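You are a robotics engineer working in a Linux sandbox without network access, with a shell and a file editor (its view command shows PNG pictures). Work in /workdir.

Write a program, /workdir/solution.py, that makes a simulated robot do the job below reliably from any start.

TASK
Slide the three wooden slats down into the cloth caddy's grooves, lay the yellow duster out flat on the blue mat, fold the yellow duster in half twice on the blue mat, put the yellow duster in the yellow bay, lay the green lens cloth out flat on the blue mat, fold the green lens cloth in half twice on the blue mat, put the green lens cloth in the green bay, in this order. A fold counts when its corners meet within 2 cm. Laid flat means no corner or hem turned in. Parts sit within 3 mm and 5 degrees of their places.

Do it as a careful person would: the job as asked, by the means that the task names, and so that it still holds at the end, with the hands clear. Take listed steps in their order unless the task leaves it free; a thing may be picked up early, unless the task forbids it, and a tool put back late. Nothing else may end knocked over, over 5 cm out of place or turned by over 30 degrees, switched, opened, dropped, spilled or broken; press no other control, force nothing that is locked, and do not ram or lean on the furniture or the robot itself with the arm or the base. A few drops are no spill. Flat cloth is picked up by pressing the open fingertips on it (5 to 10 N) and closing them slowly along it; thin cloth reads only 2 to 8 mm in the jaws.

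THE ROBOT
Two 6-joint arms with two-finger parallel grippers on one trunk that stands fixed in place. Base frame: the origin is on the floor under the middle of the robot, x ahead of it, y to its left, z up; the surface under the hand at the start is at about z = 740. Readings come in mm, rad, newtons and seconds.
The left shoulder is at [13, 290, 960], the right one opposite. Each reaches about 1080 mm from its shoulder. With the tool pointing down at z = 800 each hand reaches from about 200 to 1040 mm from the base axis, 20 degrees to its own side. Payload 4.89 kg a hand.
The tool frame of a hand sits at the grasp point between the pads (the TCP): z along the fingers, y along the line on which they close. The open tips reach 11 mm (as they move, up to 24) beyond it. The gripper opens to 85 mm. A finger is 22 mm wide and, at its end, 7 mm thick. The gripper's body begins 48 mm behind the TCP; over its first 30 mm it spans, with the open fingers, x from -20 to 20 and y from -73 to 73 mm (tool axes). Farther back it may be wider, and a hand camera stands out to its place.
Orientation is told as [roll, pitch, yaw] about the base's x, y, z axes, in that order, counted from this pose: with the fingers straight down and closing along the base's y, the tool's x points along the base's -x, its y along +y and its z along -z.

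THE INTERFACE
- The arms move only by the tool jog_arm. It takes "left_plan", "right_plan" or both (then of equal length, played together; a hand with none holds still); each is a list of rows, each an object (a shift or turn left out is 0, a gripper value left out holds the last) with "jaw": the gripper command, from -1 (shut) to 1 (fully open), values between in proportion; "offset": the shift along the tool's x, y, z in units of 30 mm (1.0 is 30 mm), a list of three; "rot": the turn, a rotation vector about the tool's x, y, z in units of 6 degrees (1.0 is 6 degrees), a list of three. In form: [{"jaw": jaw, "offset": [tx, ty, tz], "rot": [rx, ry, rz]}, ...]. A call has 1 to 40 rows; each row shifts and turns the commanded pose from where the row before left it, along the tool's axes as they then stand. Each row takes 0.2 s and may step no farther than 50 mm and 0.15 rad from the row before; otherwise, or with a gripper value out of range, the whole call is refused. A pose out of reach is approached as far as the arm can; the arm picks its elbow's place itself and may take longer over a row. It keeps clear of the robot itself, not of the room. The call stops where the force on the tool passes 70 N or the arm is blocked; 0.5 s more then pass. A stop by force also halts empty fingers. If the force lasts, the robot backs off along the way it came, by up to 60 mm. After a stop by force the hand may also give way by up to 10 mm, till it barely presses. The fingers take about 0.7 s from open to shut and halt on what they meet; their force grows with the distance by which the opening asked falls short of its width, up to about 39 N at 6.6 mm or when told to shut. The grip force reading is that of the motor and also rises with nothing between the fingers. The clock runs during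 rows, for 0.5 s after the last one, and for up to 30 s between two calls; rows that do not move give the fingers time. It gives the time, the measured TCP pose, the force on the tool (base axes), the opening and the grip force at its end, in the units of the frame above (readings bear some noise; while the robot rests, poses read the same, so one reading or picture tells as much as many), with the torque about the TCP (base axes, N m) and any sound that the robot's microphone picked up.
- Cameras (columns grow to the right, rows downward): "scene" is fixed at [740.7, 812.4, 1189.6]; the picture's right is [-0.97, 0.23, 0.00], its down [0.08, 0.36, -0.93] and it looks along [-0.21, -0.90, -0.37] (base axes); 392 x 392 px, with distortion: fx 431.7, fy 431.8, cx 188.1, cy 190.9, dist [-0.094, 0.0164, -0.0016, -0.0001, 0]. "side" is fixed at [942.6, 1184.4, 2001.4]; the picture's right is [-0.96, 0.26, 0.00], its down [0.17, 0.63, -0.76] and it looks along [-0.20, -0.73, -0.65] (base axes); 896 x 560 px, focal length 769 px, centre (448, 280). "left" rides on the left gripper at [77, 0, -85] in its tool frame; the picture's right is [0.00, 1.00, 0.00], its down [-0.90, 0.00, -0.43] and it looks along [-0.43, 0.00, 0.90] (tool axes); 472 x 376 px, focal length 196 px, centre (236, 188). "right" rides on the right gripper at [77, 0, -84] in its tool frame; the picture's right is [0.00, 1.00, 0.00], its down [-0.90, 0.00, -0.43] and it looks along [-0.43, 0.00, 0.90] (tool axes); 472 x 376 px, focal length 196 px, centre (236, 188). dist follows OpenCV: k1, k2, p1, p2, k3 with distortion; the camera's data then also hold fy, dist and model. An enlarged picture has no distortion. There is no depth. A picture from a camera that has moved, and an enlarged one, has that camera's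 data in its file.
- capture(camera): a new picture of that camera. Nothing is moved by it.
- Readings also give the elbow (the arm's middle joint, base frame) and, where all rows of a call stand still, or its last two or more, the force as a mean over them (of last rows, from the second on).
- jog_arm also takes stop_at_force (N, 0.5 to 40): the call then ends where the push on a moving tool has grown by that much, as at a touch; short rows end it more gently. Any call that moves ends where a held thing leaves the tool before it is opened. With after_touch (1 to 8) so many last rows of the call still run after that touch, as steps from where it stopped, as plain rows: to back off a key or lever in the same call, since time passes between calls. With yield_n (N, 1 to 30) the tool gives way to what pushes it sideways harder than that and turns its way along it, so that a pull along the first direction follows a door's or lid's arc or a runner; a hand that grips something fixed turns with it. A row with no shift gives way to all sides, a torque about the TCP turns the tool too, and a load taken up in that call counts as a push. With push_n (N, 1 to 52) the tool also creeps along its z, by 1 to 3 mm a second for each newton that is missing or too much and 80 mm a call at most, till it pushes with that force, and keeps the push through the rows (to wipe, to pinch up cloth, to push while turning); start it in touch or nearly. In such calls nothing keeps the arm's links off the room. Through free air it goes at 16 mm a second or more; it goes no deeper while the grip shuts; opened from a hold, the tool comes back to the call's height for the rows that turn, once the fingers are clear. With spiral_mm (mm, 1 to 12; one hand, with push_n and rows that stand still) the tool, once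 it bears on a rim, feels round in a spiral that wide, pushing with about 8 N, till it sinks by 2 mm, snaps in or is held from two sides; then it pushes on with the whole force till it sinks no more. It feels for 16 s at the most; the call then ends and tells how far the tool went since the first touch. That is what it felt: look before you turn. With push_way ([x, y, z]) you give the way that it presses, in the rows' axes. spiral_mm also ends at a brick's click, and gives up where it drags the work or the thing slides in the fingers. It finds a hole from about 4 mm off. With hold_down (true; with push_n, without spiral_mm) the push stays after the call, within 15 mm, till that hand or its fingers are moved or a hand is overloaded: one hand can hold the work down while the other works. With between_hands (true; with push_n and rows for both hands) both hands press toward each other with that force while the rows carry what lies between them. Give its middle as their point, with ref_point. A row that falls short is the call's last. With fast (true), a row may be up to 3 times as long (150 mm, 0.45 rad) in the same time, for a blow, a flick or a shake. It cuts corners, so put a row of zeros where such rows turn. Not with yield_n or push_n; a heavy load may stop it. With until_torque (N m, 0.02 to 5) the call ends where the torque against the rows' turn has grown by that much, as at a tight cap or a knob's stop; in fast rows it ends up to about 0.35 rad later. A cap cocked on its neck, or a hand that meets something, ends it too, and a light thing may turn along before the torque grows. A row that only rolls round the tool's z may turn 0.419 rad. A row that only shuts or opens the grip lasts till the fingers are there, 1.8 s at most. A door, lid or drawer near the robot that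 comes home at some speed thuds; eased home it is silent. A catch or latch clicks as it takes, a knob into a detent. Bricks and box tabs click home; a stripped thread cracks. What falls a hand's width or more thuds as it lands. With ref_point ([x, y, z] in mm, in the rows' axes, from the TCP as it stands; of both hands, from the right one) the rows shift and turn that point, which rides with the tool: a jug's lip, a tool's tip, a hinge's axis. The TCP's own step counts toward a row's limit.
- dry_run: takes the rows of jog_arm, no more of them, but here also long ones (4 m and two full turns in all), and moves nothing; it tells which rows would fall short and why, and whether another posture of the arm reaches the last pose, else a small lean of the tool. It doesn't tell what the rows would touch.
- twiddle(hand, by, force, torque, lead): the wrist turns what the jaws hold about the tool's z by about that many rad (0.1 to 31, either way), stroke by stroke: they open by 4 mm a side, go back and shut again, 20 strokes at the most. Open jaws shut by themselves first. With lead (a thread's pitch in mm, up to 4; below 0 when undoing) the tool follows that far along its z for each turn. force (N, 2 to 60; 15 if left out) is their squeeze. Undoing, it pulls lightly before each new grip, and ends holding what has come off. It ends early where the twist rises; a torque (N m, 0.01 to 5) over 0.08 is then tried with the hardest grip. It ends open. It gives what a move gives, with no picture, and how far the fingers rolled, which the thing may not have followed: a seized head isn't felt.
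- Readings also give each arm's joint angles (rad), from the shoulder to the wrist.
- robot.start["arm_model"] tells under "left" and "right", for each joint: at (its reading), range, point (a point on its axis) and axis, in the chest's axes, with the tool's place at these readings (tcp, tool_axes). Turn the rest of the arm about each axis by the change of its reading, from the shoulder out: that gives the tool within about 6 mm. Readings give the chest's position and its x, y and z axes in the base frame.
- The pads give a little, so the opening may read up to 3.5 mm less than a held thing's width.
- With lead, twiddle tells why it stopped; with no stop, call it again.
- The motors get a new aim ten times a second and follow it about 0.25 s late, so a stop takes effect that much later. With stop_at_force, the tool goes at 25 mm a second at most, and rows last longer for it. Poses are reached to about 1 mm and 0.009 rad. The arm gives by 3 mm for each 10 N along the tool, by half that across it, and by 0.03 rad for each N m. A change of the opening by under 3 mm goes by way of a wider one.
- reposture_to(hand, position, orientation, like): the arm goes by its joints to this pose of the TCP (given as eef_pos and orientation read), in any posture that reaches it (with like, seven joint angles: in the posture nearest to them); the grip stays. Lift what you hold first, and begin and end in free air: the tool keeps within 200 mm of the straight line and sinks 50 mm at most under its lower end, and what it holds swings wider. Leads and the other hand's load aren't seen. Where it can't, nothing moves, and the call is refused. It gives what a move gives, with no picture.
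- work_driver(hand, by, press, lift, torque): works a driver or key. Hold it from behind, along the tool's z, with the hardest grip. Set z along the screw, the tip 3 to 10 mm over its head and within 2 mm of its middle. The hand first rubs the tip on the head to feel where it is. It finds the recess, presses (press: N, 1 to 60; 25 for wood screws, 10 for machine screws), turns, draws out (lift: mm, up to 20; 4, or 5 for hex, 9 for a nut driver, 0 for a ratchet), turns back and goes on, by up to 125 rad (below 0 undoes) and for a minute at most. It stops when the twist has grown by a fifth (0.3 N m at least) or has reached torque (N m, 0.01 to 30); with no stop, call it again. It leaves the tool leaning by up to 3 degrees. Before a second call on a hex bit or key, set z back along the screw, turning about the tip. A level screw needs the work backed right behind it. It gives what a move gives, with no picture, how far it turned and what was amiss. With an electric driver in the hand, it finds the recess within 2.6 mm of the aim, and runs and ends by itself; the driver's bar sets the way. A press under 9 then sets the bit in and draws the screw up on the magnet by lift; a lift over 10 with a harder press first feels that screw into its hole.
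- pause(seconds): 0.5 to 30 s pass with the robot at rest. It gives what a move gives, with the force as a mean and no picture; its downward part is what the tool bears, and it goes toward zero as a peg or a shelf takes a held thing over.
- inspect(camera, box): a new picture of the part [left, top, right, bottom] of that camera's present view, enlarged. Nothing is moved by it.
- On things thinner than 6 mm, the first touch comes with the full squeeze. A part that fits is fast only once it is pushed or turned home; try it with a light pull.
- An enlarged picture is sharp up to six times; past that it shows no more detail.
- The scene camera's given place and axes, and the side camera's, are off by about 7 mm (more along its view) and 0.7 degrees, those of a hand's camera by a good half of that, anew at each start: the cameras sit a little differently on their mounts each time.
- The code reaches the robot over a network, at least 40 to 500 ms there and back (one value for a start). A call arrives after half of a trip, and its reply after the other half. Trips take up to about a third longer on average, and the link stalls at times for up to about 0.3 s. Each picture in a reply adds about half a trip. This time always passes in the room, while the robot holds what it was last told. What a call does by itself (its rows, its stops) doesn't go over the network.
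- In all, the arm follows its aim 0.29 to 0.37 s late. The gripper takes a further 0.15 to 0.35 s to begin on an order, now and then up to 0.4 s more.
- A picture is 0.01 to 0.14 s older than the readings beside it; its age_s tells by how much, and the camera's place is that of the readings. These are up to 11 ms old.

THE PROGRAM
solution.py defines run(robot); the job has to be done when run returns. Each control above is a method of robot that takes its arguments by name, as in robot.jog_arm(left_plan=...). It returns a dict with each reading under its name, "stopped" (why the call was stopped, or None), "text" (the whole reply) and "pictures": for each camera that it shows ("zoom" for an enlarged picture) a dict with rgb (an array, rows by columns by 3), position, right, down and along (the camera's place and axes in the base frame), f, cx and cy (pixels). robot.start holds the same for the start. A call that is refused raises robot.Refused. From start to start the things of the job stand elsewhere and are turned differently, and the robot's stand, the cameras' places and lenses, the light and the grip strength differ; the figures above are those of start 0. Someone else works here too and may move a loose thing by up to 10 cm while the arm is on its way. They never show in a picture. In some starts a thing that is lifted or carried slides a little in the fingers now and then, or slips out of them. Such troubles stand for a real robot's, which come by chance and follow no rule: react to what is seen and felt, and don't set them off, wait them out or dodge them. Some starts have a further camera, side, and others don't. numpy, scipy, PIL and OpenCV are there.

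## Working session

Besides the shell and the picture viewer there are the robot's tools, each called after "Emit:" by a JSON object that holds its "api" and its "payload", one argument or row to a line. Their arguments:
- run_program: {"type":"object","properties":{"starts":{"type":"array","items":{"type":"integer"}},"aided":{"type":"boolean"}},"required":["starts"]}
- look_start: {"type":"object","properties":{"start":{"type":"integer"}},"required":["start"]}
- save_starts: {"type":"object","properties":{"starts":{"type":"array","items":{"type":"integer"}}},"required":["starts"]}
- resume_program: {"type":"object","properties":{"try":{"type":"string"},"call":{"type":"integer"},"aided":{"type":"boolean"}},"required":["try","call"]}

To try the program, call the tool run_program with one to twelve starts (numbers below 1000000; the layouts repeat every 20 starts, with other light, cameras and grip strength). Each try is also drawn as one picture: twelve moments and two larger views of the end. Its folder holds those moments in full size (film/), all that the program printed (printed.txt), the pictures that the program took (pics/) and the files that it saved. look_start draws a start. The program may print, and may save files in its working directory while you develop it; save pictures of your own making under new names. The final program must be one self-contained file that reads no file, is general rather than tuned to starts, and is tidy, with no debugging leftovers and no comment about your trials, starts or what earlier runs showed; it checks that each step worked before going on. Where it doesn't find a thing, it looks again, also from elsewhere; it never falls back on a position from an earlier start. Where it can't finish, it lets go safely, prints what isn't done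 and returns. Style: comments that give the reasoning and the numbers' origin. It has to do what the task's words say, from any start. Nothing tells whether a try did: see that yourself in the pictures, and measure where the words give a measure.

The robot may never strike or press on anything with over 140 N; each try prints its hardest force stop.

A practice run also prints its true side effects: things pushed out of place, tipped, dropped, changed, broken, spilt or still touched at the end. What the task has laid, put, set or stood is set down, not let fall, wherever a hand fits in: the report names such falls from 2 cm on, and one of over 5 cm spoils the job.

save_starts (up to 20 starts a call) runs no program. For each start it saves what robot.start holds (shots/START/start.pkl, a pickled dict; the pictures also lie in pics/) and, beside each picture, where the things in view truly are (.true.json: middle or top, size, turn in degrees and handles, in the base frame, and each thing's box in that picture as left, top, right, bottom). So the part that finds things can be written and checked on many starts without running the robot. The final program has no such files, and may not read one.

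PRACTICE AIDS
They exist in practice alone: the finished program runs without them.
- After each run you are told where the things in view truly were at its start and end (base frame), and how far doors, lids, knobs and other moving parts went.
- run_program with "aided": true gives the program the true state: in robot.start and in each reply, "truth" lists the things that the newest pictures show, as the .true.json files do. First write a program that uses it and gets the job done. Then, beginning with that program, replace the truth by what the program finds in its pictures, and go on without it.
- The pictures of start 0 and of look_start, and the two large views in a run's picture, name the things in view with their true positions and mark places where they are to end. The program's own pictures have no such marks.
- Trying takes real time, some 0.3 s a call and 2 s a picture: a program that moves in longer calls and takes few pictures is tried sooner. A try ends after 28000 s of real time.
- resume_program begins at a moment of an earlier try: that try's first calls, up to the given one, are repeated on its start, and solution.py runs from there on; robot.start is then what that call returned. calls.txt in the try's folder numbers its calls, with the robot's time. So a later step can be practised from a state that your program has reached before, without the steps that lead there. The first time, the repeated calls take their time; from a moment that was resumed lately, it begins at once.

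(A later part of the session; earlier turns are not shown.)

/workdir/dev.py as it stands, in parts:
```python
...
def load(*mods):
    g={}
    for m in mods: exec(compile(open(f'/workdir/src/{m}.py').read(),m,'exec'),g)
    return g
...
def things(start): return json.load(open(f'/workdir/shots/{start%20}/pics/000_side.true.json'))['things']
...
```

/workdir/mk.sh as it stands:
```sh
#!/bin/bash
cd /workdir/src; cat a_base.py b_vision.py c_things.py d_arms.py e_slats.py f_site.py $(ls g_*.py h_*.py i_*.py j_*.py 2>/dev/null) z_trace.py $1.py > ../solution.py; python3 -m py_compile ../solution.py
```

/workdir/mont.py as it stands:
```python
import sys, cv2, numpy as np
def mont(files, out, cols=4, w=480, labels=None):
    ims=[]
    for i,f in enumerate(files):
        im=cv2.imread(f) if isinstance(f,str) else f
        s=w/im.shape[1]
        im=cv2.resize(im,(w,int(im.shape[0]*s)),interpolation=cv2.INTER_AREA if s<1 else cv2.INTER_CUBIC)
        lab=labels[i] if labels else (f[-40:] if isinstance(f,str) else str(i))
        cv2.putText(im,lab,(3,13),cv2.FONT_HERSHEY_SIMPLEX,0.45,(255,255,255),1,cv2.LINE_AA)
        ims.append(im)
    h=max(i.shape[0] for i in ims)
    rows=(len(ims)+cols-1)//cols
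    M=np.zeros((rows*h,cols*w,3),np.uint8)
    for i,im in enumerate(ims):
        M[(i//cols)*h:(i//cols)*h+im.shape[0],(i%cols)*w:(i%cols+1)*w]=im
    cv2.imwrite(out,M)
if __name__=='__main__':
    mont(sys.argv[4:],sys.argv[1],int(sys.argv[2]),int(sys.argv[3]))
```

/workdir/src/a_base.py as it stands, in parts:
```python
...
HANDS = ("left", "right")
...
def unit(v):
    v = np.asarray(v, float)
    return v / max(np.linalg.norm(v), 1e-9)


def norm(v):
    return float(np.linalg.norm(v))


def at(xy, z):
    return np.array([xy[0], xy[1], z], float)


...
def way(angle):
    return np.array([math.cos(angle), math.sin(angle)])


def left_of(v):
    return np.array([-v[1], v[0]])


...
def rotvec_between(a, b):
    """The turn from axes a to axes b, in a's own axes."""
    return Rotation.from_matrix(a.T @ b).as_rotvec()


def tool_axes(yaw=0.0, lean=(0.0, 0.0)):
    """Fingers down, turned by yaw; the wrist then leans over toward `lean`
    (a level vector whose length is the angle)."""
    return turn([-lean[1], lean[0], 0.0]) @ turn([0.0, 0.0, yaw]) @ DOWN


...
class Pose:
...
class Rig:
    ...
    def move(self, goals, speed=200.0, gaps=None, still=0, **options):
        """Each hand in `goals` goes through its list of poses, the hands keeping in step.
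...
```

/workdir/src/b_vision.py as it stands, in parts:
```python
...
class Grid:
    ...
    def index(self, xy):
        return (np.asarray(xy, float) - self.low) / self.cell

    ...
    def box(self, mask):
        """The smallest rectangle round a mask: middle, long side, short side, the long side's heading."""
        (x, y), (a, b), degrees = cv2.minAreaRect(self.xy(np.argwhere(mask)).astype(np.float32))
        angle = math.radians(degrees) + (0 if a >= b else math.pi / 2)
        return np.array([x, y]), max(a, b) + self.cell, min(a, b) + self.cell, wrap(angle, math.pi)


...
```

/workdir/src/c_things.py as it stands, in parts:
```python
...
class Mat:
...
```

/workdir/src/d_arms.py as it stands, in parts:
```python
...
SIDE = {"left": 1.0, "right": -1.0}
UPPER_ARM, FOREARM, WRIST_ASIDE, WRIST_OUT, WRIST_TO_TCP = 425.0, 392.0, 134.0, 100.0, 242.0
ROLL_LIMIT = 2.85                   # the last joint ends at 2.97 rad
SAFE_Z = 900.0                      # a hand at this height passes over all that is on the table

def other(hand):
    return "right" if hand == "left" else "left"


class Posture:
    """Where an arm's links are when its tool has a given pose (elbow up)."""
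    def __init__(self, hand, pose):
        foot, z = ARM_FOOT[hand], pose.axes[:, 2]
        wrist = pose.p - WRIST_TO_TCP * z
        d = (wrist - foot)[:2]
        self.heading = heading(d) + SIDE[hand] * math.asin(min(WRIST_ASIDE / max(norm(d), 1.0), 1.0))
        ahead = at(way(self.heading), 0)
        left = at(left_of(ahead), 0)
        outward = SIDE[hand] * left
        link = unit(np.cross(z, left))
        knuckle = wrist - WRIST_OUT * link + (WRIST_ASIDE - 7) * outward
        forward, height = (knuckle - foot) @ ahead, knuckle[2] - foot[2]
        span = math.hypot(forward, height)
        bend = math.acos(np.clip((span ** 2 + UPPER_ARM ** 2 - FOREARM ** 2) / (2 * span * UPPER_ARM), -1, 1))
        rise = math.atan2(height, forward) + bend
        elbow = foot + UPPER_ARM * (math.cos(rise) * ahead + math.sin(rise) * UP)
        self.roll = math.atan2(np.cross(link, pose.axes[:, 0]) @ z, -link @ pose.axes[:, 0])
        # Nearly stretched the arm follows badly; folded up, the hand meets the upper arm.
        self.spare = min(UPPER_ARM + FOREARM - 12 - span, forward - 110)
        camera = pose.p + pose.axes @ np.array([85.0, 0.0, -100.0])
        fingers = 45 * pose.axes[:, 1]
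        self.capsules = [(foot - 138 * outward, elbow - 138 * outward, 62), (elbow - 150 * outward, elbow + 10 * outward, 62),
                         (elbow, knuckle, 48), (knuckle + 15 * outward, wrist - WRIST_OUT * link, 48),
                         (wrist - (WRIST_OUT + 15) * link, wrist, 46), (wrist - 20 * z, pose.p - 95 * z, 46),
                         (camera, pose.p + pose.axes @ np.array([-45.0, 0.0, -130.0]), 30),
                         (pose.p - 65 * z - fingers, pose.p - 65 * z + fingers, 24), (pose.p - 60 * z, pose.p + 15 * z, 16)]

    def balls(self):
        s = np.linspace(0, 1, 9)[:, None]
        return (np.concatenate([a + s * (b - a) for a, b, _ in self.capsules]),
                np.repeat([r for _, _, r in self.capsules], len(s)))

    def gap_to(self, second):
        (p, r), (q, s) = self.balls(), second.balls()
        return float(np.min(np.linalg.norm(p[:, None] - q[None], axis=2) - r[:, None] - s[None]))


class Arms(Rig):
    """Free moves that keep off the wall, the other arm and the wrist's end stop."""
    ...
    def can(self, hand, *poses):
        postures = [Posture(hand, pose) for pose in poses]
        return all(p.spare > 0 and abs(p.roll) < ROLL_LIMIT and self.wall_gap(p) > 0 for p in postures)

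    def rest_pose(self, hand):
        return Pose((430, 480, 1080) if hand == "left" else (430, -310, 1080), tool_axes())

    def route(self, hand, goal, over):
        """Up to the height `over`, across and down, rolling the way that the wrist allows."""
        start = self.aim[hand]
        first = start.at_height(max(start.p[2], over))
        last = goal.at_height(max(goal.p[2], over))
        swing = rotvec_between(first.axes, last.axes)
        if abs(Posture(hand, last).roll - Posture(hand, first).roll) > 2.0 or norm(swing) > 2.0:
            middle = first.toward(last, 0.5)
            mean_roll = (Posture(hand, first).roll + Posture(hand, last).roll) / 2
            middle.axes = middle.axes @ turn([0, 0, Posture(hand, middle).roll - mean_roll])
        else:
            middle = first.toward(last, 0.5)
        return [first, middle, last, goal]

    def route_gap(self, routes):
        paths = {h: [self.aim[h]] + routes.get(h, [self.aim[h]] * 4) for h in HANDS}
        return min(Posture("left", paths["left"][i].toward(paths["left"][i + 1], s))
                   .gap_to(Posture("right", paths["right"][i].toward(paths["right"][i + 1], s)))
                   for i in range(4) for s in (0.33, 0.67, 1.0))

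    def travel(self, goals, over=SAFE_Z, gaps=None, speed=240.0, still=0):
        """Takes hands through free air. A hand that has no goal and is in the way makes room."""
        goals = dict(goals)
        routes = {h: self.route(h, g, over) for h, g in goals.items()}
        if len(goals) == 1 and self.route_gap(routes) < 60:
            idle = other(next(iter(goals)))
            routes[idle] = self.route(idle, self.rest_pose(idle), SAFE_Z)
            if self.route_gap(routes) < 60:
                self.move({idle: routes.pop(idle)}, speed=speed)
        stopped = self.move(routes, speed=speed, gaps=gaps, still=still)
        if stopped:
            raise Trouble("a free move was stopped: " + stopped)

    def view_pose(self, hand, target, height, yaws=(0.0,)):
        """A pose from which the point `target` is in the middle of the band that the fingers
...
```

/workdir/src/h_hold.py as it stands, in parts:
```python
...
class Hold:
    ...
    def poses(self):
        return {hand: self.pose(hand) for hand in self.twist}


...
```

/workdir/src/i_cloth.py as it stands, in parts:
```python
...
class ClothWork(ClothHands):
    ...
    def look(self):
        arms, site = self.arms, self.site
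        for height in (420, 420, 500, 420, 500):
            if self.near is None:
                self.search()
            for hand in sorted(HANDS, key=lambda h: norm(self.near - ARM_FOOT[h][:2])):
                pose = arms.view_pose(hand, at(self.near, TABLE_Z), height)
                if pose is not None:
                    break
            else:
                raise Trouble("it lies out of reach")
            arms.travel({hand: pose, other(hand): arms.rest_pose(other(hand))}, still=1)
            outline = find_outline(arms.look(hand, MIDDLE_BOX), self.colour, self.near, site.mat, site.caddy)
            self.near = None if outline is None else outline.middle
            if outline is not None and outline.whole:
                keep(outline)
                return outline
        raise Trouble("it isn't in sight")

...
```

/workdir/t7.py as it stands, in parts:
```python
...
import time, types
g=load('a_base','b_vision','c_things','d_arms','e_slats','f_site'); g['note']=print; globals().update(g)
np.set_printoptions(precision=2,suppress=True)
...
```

View /workdir/v/a.png

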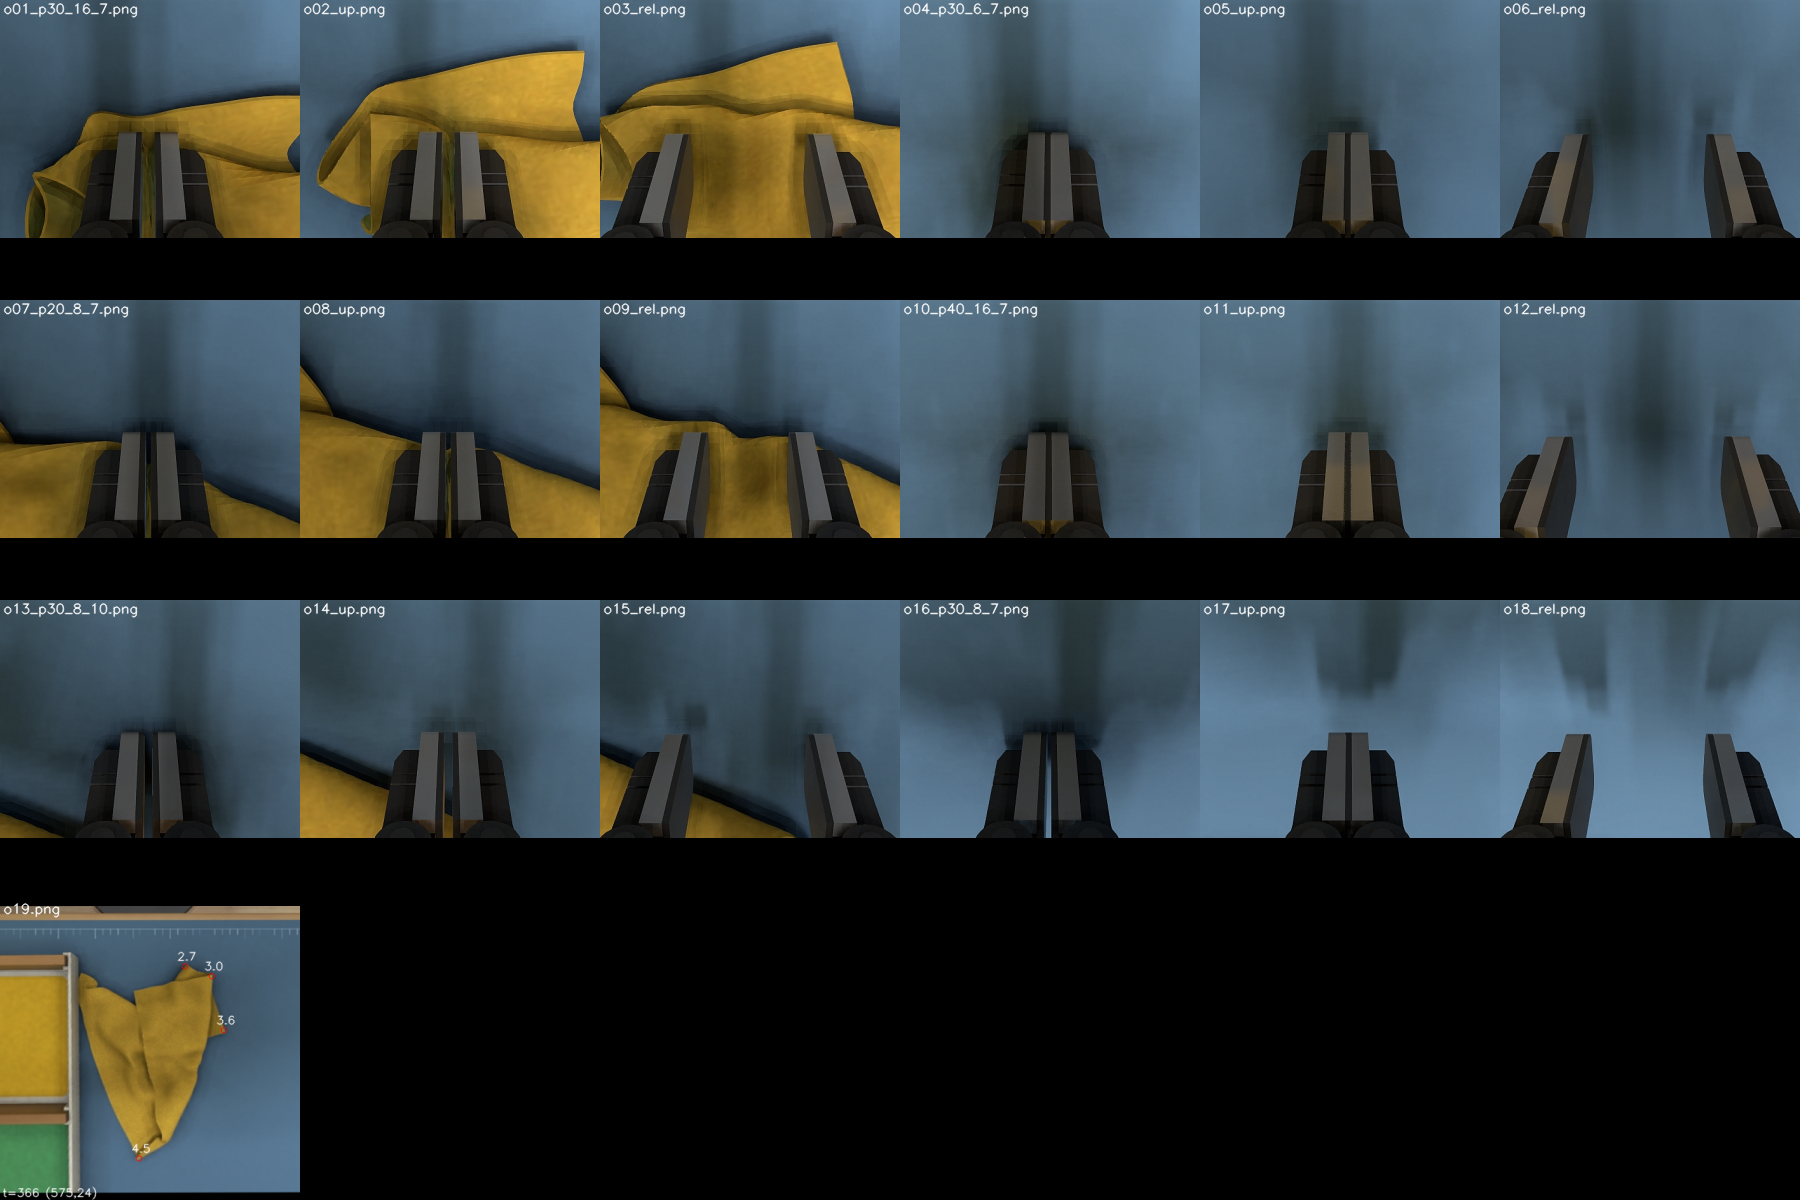

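```bash
cd /workdir; cat > src/exp5.py <<'E'
def rows_for(arms, poses):
    plans={}
    for h,ps in poses.items():
        now=arms.aim[h]; rows=[]
        for nxt in ps:
            rows.append(dict(offset=(now.axes.T@(nxt.p-now.p)/30).tolist(), rot=(rotvec_between(now.axes,nxt.axes)/math.radians(6)).tolist())); now=nxt
        plans[h+'_plan']=rows
    return plans
@guarded
def run(robot):
    import re, os
    arms=Arms(robot); seed=int(os.getcwd().split('start')[-1]); rng=np.random.default_rng(seed)
    h=HANDS[seed%2]; o=other(h)
    arms.travel({h:Pose([550,SIDE[h]*200,1000],tool_axes()),o:Pose([420,SIDE[o]*520 if o=='left' else -400,1200],tool_axes())},gaps={'left':30,'right':30})
    out=[]
    while len(out)<350:
        near=rng.random()<0.6
        p=np.array([rng.uniform(220,520) if near else rng.uniform(400,880),SIDE[h]*rng.uniform(-280,480),rng.choice([765,765,800,900,1100])])
        lean=rng.choice([0,0.3,0.6,0.9,1.2])*way(rng.uniform(0,6.3))
        goal=Pose(p,tool_axes(rng.uniform(-2.2,2.2),lean)); P=Posture(h,goal)
        if P.spare<-30 or abs(P.roll)>3.0: continue
        route=arms.route(h,goal,900)
        if any(Posture(h,q).spare<0 for q in route[:2]): continue
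        r=robot.dry_run(**rows_for(arms,{h:route}))
        out.append((h,goal.p,goal.axes,r['text']))
    _pickle.dump(out,open('probe.pkl','wb'))
E
./mk.sh exp5
```

```text
(no output)
```

Emit:
{"api": "run_program", "payload": {
  "starts": [0,1]
}}

```text
start 0: the program ran to its end; ended at 78 s after 351 calls; force stops 0; side effects: none; picture: runs/012_start0/film.png
truly, at the start (base frame, mm): cloth caddy middle [635.0, -200.0, 760.0], turned -90.0 degrees; caddy slat middle [497.0, 8.0, 763.0], turned -134.0 degrees; caddy slat middle [701.0, 105.0, 763.0], turned 88.0 degrees; caddy slat middle [633.0, 29.0, 763.0], turned 88.0 degrees; yellow duster middle [554.0, 263.0, 754.0]; blue mat top [670.0, 100.0, 740.0], turned 90.0 degrees; yellow bay top [541.0, -200.0, 744.0], turned 0.0 degrees; green lens cloth middle [592.0, -436.0, 756.0]; green bay top [729.0, -200.0, 744.0], turned 0.0 degrees
truly, at the end (base frame, mm): cloth caddy middle [635.0, -200.0, 760.0], turned -90.0 degrees; caddy slat middle [497.0, 8.0, 763.0], turned -134.0 degrees; caddy slat middle [701.0, 105.0, 763.0], turned 88.0 degrees; caddy slat middle [633.0, 29.0, 763.0], turned 88.0 degrees; yellow duster middle [554.0, 263.0, 754.0]; blue mat top [670.0, 100.0, 740.0], turned 90.0 degrees; yellow bay top [541.0, -200.0, 744.0], turned 0.0 degrees; green lens cloth middle [592.0, -436.0, 756.0]; green bay top [729.0, -200.0, 744.0], turned 0.0 degrees

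start 1: the program ran to its end; ended at 92 s after 351 calls; force stops 0; side effects: none; picture: runs/012_start1/film.png
truly, at the start (base frame, mm): cloth caddy middle [675.0, -200.0, 760.0], turned -91.0 degrees; caddy slat middle [531.0, 82.0, 763.0], turned -120.0 degrees; caddy slat middle [659.0, 37.0, 763.0], turned -116.0 degrees; caddy slat middle [820.0, 39.0, 763.0], turned -131.0 degrees; yellow duster middle [605.0, 215.0, 756.0]; blue mat top [720.0, 50.0, 740.0], turned 90.0 degrees; yellow bay top [581.0, -199.0, 744.0], turned -1.0 degrees; green lens cloth middle [642.0, -486.0, 756.0]; green bay top [769.0, -201.0, 744.0], turned -1.0 degrees
truly, at the end (base frame, mm): cloth caddy middle [675.0, -200.0, 760.0], turned -91.0 degrees; caddy slat middle [531.0, 82.0, 763.0], turned -120.0 degrees; caddy slat middle [659.0, 37.0, 763.0], turned -116.0 degrees; caddy slat middle [820.0, 39.0, 763.0], turned -131.0 degrees; yellow duster middle [605.0, 215.0, 756.0]; blue mat top [720.0, 50.0, 740.0], turned 90.0 degrees; yellow bay top [581.0, -199.0, 744.0], turned -1.0 degrees; green lens cloth middle [642.0, -486.0, 756.0]; green bay top [769.0, -201.0, 744.0], turned -1.0 degrees
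```

```bash
cd /workdir; cat > t8.py <<'E'
from dev import *
import re, collections
g=load('a_base','b_vision','c_things','d_arms'); globals().update(g)
np.set_printoptions(precision=2,suppress=True)
D=pickle.load(open('runs/012_start0/probe.pkl','rb'))+pickle.load(open('runs/012_start1/probe.pkl','rb'))
rows=[]
for h,p,a,t in D:
    P=Posture(h,Pose(p,a)); why=re.findall(r'row (\d+): ([^;(]*)',t)
    last=[w for n,w in why if n=='4']; 
    rows.append((h,p,a,P,last[0].strip() if last else ('early' if why else 'ok'),why))
print(collections.Counter((r[4],r[3].spare>0 and abs(r[3].roll)<ROLL_LIMIT) for r in rows))
pickle.dump([(r[0],r[1],r[2],r[4]) for r in rows],open('probe.pkl','wb'))
print(D[[r[4] for r in rows].index("the arm would meet the robot's body")][3][:500])
# box fit
def gap(P,box):
    pts,rad=P.balls(); pts,rad=pts[18:],rad[18:]
    lo=np.array([-200,-box[1],box[2]]); hi=np.array([box[0],box[1],box[3]])
    d=np.maximum(lo-pts,pts-hi); return (np.linalg.norm(np.maximum(d,0),axis=1)+np.minimum(d.max(1),0)-rad).min()
use=[r for r in rows if r[4] in('ok',"the arm would meet the robot's body")]
y=np.array([r[4]!='ok' for r in use]); best=[]
for x in range(120,260,10):
  for w in (480,540,600):
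    for z0 in (700,800,860,900):
      for z1 in (920,960,1000):
        G=np.array([gap(r[3],(x,w,z0,z1)) for r in use]); best.append((((G<0)!=y).sum(),((G>=0)&y).sum(),x,w,z0,z1))
print(sorted(best)[:6],y.sum())
for r in rows:
    if r[4] not in('ok','early',"the arm would meet the robot's body") and r[3].spare>0 and abs(r[3].roll)<ROLL_LIMIT:
        z=r[2][:,2]; lf=at(left_of(way(r[3].heading)),0); print(r[0][0],r[1].round(),z,round(z@lf,2),round(r[3].spare),round(r[3].roll,1),r[4][:30])
E
python3 t8.py | head -40
```

```text
Counter({('ok', True): 639, ("the arm would meet the robot's body", True): 18, ('early', False): 16, ('early', True): 11, ('ok', np.False_): 10, ("the arm would meet the robot's body", np.False_): 4, ('the arm would meet the other arm', True): 1, ('the arm would meet the other arm', False): 1})
left hand would fall short: row 4 (row 4: the arm would meet the robot's body; short by 134.0 mm and 0.017 rad; another posture of the arm reaches the last pose)
[(np.int64(28), np.int64(17), 120, 480, 900, 920), (np.int64(28), np.int64(17), 120, 540, 900, 920), (np.int64(28), np.int64(17), 120, 600, 900, 920), (np.int64(29), np.int64(15), 120, 480, 900, 960), (np.int64(29), np.int64(15), 120, 540, 900, 960), (np.int64(29), np.int64(15), 120, 600, 900, 960)] 22
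l [ 254. -255.  800.] [-0.16  0.25 -0.96] -0.02 134 1.0 the arm would meet the other a
```

```bash
cd /workdir; cat > t8.py <<'E'
from dev import *
g=load('a_base','b_vision','c_things','d_arms'); globals().update(g)
np.set_printoptions(precision=0,suppress=True)
D=pickle.load(open('probe.pkl','rb'))
def feats(h,p,a):
    P=Posture(h,Pose(p,a)); c=P.capsules
    elbow,knuckle=c[2][0],c[2][1]; wrist=c[4][1]
    pts,rad=P.balls()
    return P,elbow,knuckle,wrist,pts,rad
for h,p,a,w in D:
    if 'body' in w:
        P,e,k,wr,pts,rad=feats(h,p,a); 
        fore=c=P.capsules[2]; d=np.linalg.norm(np.cross(pts[54:]-c[0],unit(c[1]-c[0])),axis=1)-rad[54:]
        i=np.argmin(pts[27:,0]-rad[27:])
        print(h[0],p,'knuckle',k,'wrist',wr,'spare',round(P.spare),'minx',round((pts[27:,0]-rad[27:])[i]),'hand-forearm',round(d.min()))
E
python3 t8.py
```

```text
l [512. 396. 765.] knuckle [174. 496. 765.] wrist [288. 423. 853.] spare 27 minx 117 hand-forearm 173
l [221. -35. 800.] knuckle [211. 328. 805.] wrist [200. 190. 888.] spare 67 minx 97 hand-forearm 188
l [288. 311. 765.] knuckle [ 174.  426. 1007.] wrist [ 288.  311. 1007.] spare 4 minx 125 hand-forearm 68
l [224.  50. 765.] knuckle [175.  48. 960.] wrist [ 83. -76. 915.] spare 279 minx 4 hand-forearm 5
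l [254. 117. 765.] knuckle [169. 250. 935.] wrist [118. 100. 965.] spare 91 minx 10 hand-forearm 82
l [368.  -8. 765.] knuckle [227. 143. 766.] wrist [147.  33. 853.] spare 213 minx 70 hand-forearm 78
l [ 221. -255.  765.] knuckle [303.  82. 763.] wrist [227. -30. 853.] spare 306 minx 151 hand-forearm 187
l [461. 204. 765.] knuckle [196. 465. 785.] wrist [311. 372. 853.] spare 33 minx 143 hand-forearm 209
l [360. 409. 765.] knuckle [ 94. 511. 973.] wrist [238. 554. 915.] spare -13 minx 31 hand-forearm 176
l [236. 222. 765.] knuckle [ 180.  374. 1007.] wrist [ 236.  222. 1007.] spare 18 minx 80 hand-forearm 71
l [451. 151. 765.] knuckle [290. 179. 807.] wrist [262.  27. 853.] spare 223 minx 144 hand-forearm 18
r [293. -95. 765.] knuckle [ 199. -231.  931.] wrist [157. -79. 965.] spare 124 minx 45 hand-forearm 87
r [ 318. -265.  800.] knuckle [ 170. -436. 1027.] wrist [ 294. -332. 1031.] spare 1 minx 119 hand-forearm 112
r [ 308. -447.  800.] knuckle [ 149. -453. 1012.] wrist [ 291. -378. 1031.] spare -16 minx 94 hand-forearm 42
r [ 316. -323.  800.] knuckle [ 166. -464. 1043.] wrist [ 311. -394. 1031.] spare 5 minx 112 hand-forearm 111
r [ 373. -272.  800.] knuckle [ 175. -500.  994.] wrist [ 324. -455.  950.] spare 30 minx 117 hand-forearm 172
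r [ 425. -318.  800.] knuckle [ 189. -485.  988.] wrist [ 338. -423. 1000.] spare 35 minx 134 hand-forearm 154
r [289. 102. 765.] knuckle [ 269. -239.  762.] wrist [ 221. -114.  853.] spare 167 minx 138 hand-forearm 175
r [ 282. -330.  765.] knuckle [ 158. -433. 1007.] wrist [ 282. -330. 1007.] spare -11 minx 107 hand-forearm 35
r [ 420. -220.  765.] knuckle [ 194. -468.  906.] wrist [ 334. -389.  915.] spare 32 minx 140 hand-forearm 192
r [ 235. -197.  800.] knuckle [ 136. -375. 1002.] wrist [ 167. -219. 1031.] spare -22 minx 22 hand-forearm 105
r [275.  54. 765.] knuckle [175. -67. 882.] wrist [ 85.  64. 915.] spare 261 minx 4 hand-forearm 50
```

```bash
cd /workdir; python3 - <<'E'
s=open('src/d_arms.py').read()
s=s.replace('''        self.spare = min(UPPER_ARM + FOREARM - 12 - span, forward - 110)
''','''        # Lower than the shoulders, the wrist must also stay ahead of the beam that carries them.
        self.spare = min(UPPER_ARM + FOREARM - 12 - span, forward - (150 if height < 120 else 110),
                         max(min(knuckle[0], wrist[0]) - 225, min(knuckle[2], wrist[2]) - 1000))
''')
old=s[s.index("    def rest_pose"):s.index("    def route(self")]
s=s.replace(old,'''    def rest_poses(self, hand):
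        places = ((430, 480, 1080), (330, 560, 1180)) if hand == "left" else (
            (430, -310, 1080), (330, -340, 1200), (720, -340, 1120), (300, -400, 1250))
        return [pose for pose in (Pose(p, tool_axes()) for p in places) if self.can(hand, pose)]

''')
old=s[s.index("        if len(goals) == 1 and self.route_gap"):s.index("        stopped = self.move(routes")]
s=s.replace(old,'''        if len(goals) == 1:
            (hand, goal), = goals.items()
            idle = other(hand)
            if aside or self.route_gap(routes) < ARM_ROOM:
                rest = max(self.rest_poses(idle), key=lambda pose: min(
                    min(Posture(idle, pose).gap_to(Posture(hand, p)) for p in routes[hand]), 2 * ARM_ROOM))
                routes[idle] = self.route(idle, rest, SAFE_Z)
                if self.route_gap(routes) < ARM_ROOM:
                    self.move({idle: routes.pop(idle)}, speed=speed)
''')
s=s.replace("def travel(self, goals, over=SAFE_Z, gaps=None, speed=240.0, still=0):","def travel(self, goals, over=SAFE_Z, gaps=None, speed=240.0, still=0, aside=False):")
s=s.replace('''SAFE_Z = 900.0 ''','''ARM_ROOM = 60.0                     # the robot stops its arms some 45 mm apart
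SAFE_Z = 900.0 ''')
open('src/d_arms.py','w').write(s)
s=open('src/i_cloth.py').read()
s=s.replace("arms.travel({hand: pose, other(hand): arms.rest_pose(other(hand))}, still=1)","arms.travel({hand: pose}, still=1, aside=True)")
open('src/i_cloth.py','w').write(s)
E
cat > t8.py <<'E'
from dev import *
import collections, types
g=load('a_base','b_vision','c_things','d_arms'); globals().update(g)
np.set_printoptions(precision=0,suppress=True)
D=pickle.load(open('probe.pkl','rb'))
print(collections.Counter((w[-8:],bool(Posture(h,Pose(p,a)).spare>0)) for h,p,a,w in D))
print(Posture('right',Pose([383,-447,777],tool_axes(-1.83-math.pi/2+math.pi,0.4*way(-1.83+math.pi/2)))).spare, Posture('right',Pose([383,-447,777],tool_axes(0,0.4*way(-1.83-math.pi/2)))).spare)
R=Posture('right',Pose([430,-310,1080],tool_axes()))
for p in ([478.9,-222.7,966.9],[463.9,-206.4,964.1],[475.1,-216.2,974.8]):
    print([round(Posture('left',Pose(p,tool_axes(y))).gap_to(R)) for y in (-1.57,-1.4,-1.3)])
rob=types.SimpleNamespace(start=pickle.load(open('shots/0/start.pkl','rb')))
for s in range(20):
    T=things(s); m=[t for t in T if t['name']=='blue mat'][0]; c=[t for t in T if t['name']=='cloth caddy'][0]['centre']
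    arms=Arms(rob); mat=Mat.__new__(Mat); mat.middle=np.array(m['top'][:2]); mat.long,mat.wide=1300,540; mat.along=np.array([0,1.]); arms.mat=mat
    out=[]
    for al,yaw,hh in ((0,-1.57,290),(-60,0,380)):
        p=arms.view_pose('left',np.array([c[0]+al,c[1],744]),hh,(yaw,))
        out.append(p and [round(Posture('right',r).gap_to(Posture('left',p))) for r in arms.rest_poses('right')])
    print(s,out,end='; ')
E
python3 t8.py; grep choice runs/010_start14/log.txt | tail -1 | cut -c1-330
```

```text
Counter({('ok', True): 619, ('ok', False): 30, ('early', False): 23, ("t's body", False): 20, ('early', True): 4, ("t's body", True): 2, ('ther arm', True): 1, ('ther arm', False): 1})
110.69708536717258 -53.7303440643158
[-5, -5, -5]
[-2, -2, -2]
[-3, -3, -3]
0 [[77, 191, 18], [63, 185, 51]]; 1 [[108, 210, 62], [92, 212, 105]]; 2 [[30, 136, 72], [31, 140, 93]]; 3 [[-41, 68, 113], [-26, 59, 99]]; 4 [[-23, 64, 126], [21, 73, 104]]; 5 [[-34, 54, 117], [15, 60, 94]]; 6 [[-51, 58, 118], [-2, 56, 97]]; 7 [[9, 120, 63], [11, 119, 81]]; 8 [[39, 140, 103], [53, 145, 121]]; 9 [[9, 120, 70], [15, 120, 87]]; 10 [[-23, 92, 82], [-4, 86, 92]]; 11 [[-12, 95, 101], [3, 91, 111]]; 12 [[-51, 58, 118], [-2, 56, 97]]; 13 [[77, 191, 18], [63, 185, 51]]; 14 [[11, 122, 61], [11, 122, 80]]; 15 [[77, 191, 18], [63, 185, 51]]; 16 [[104, 212, 36], [91, 211, 78]]; 17 [[-10, 88, 148], [22, 95, 130]]; 18 [[9, 125, 14], [-15, 119, 36]]; 19 [[-77, 41, 98], [-45, 24, 70]]; #t=603 choice -89 [array([ 389.2, -448. ])] 328.0243893371345 {'middle': array([ 389.2, -448. ,  740. ]), 'angle': -1.8514495728366052, 'span': 0.0, 'twist': {'right': 0.0}, 'lean': {'right': 0.2}, 'pitch': 0.0} -3.141592653589793 0.0
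```

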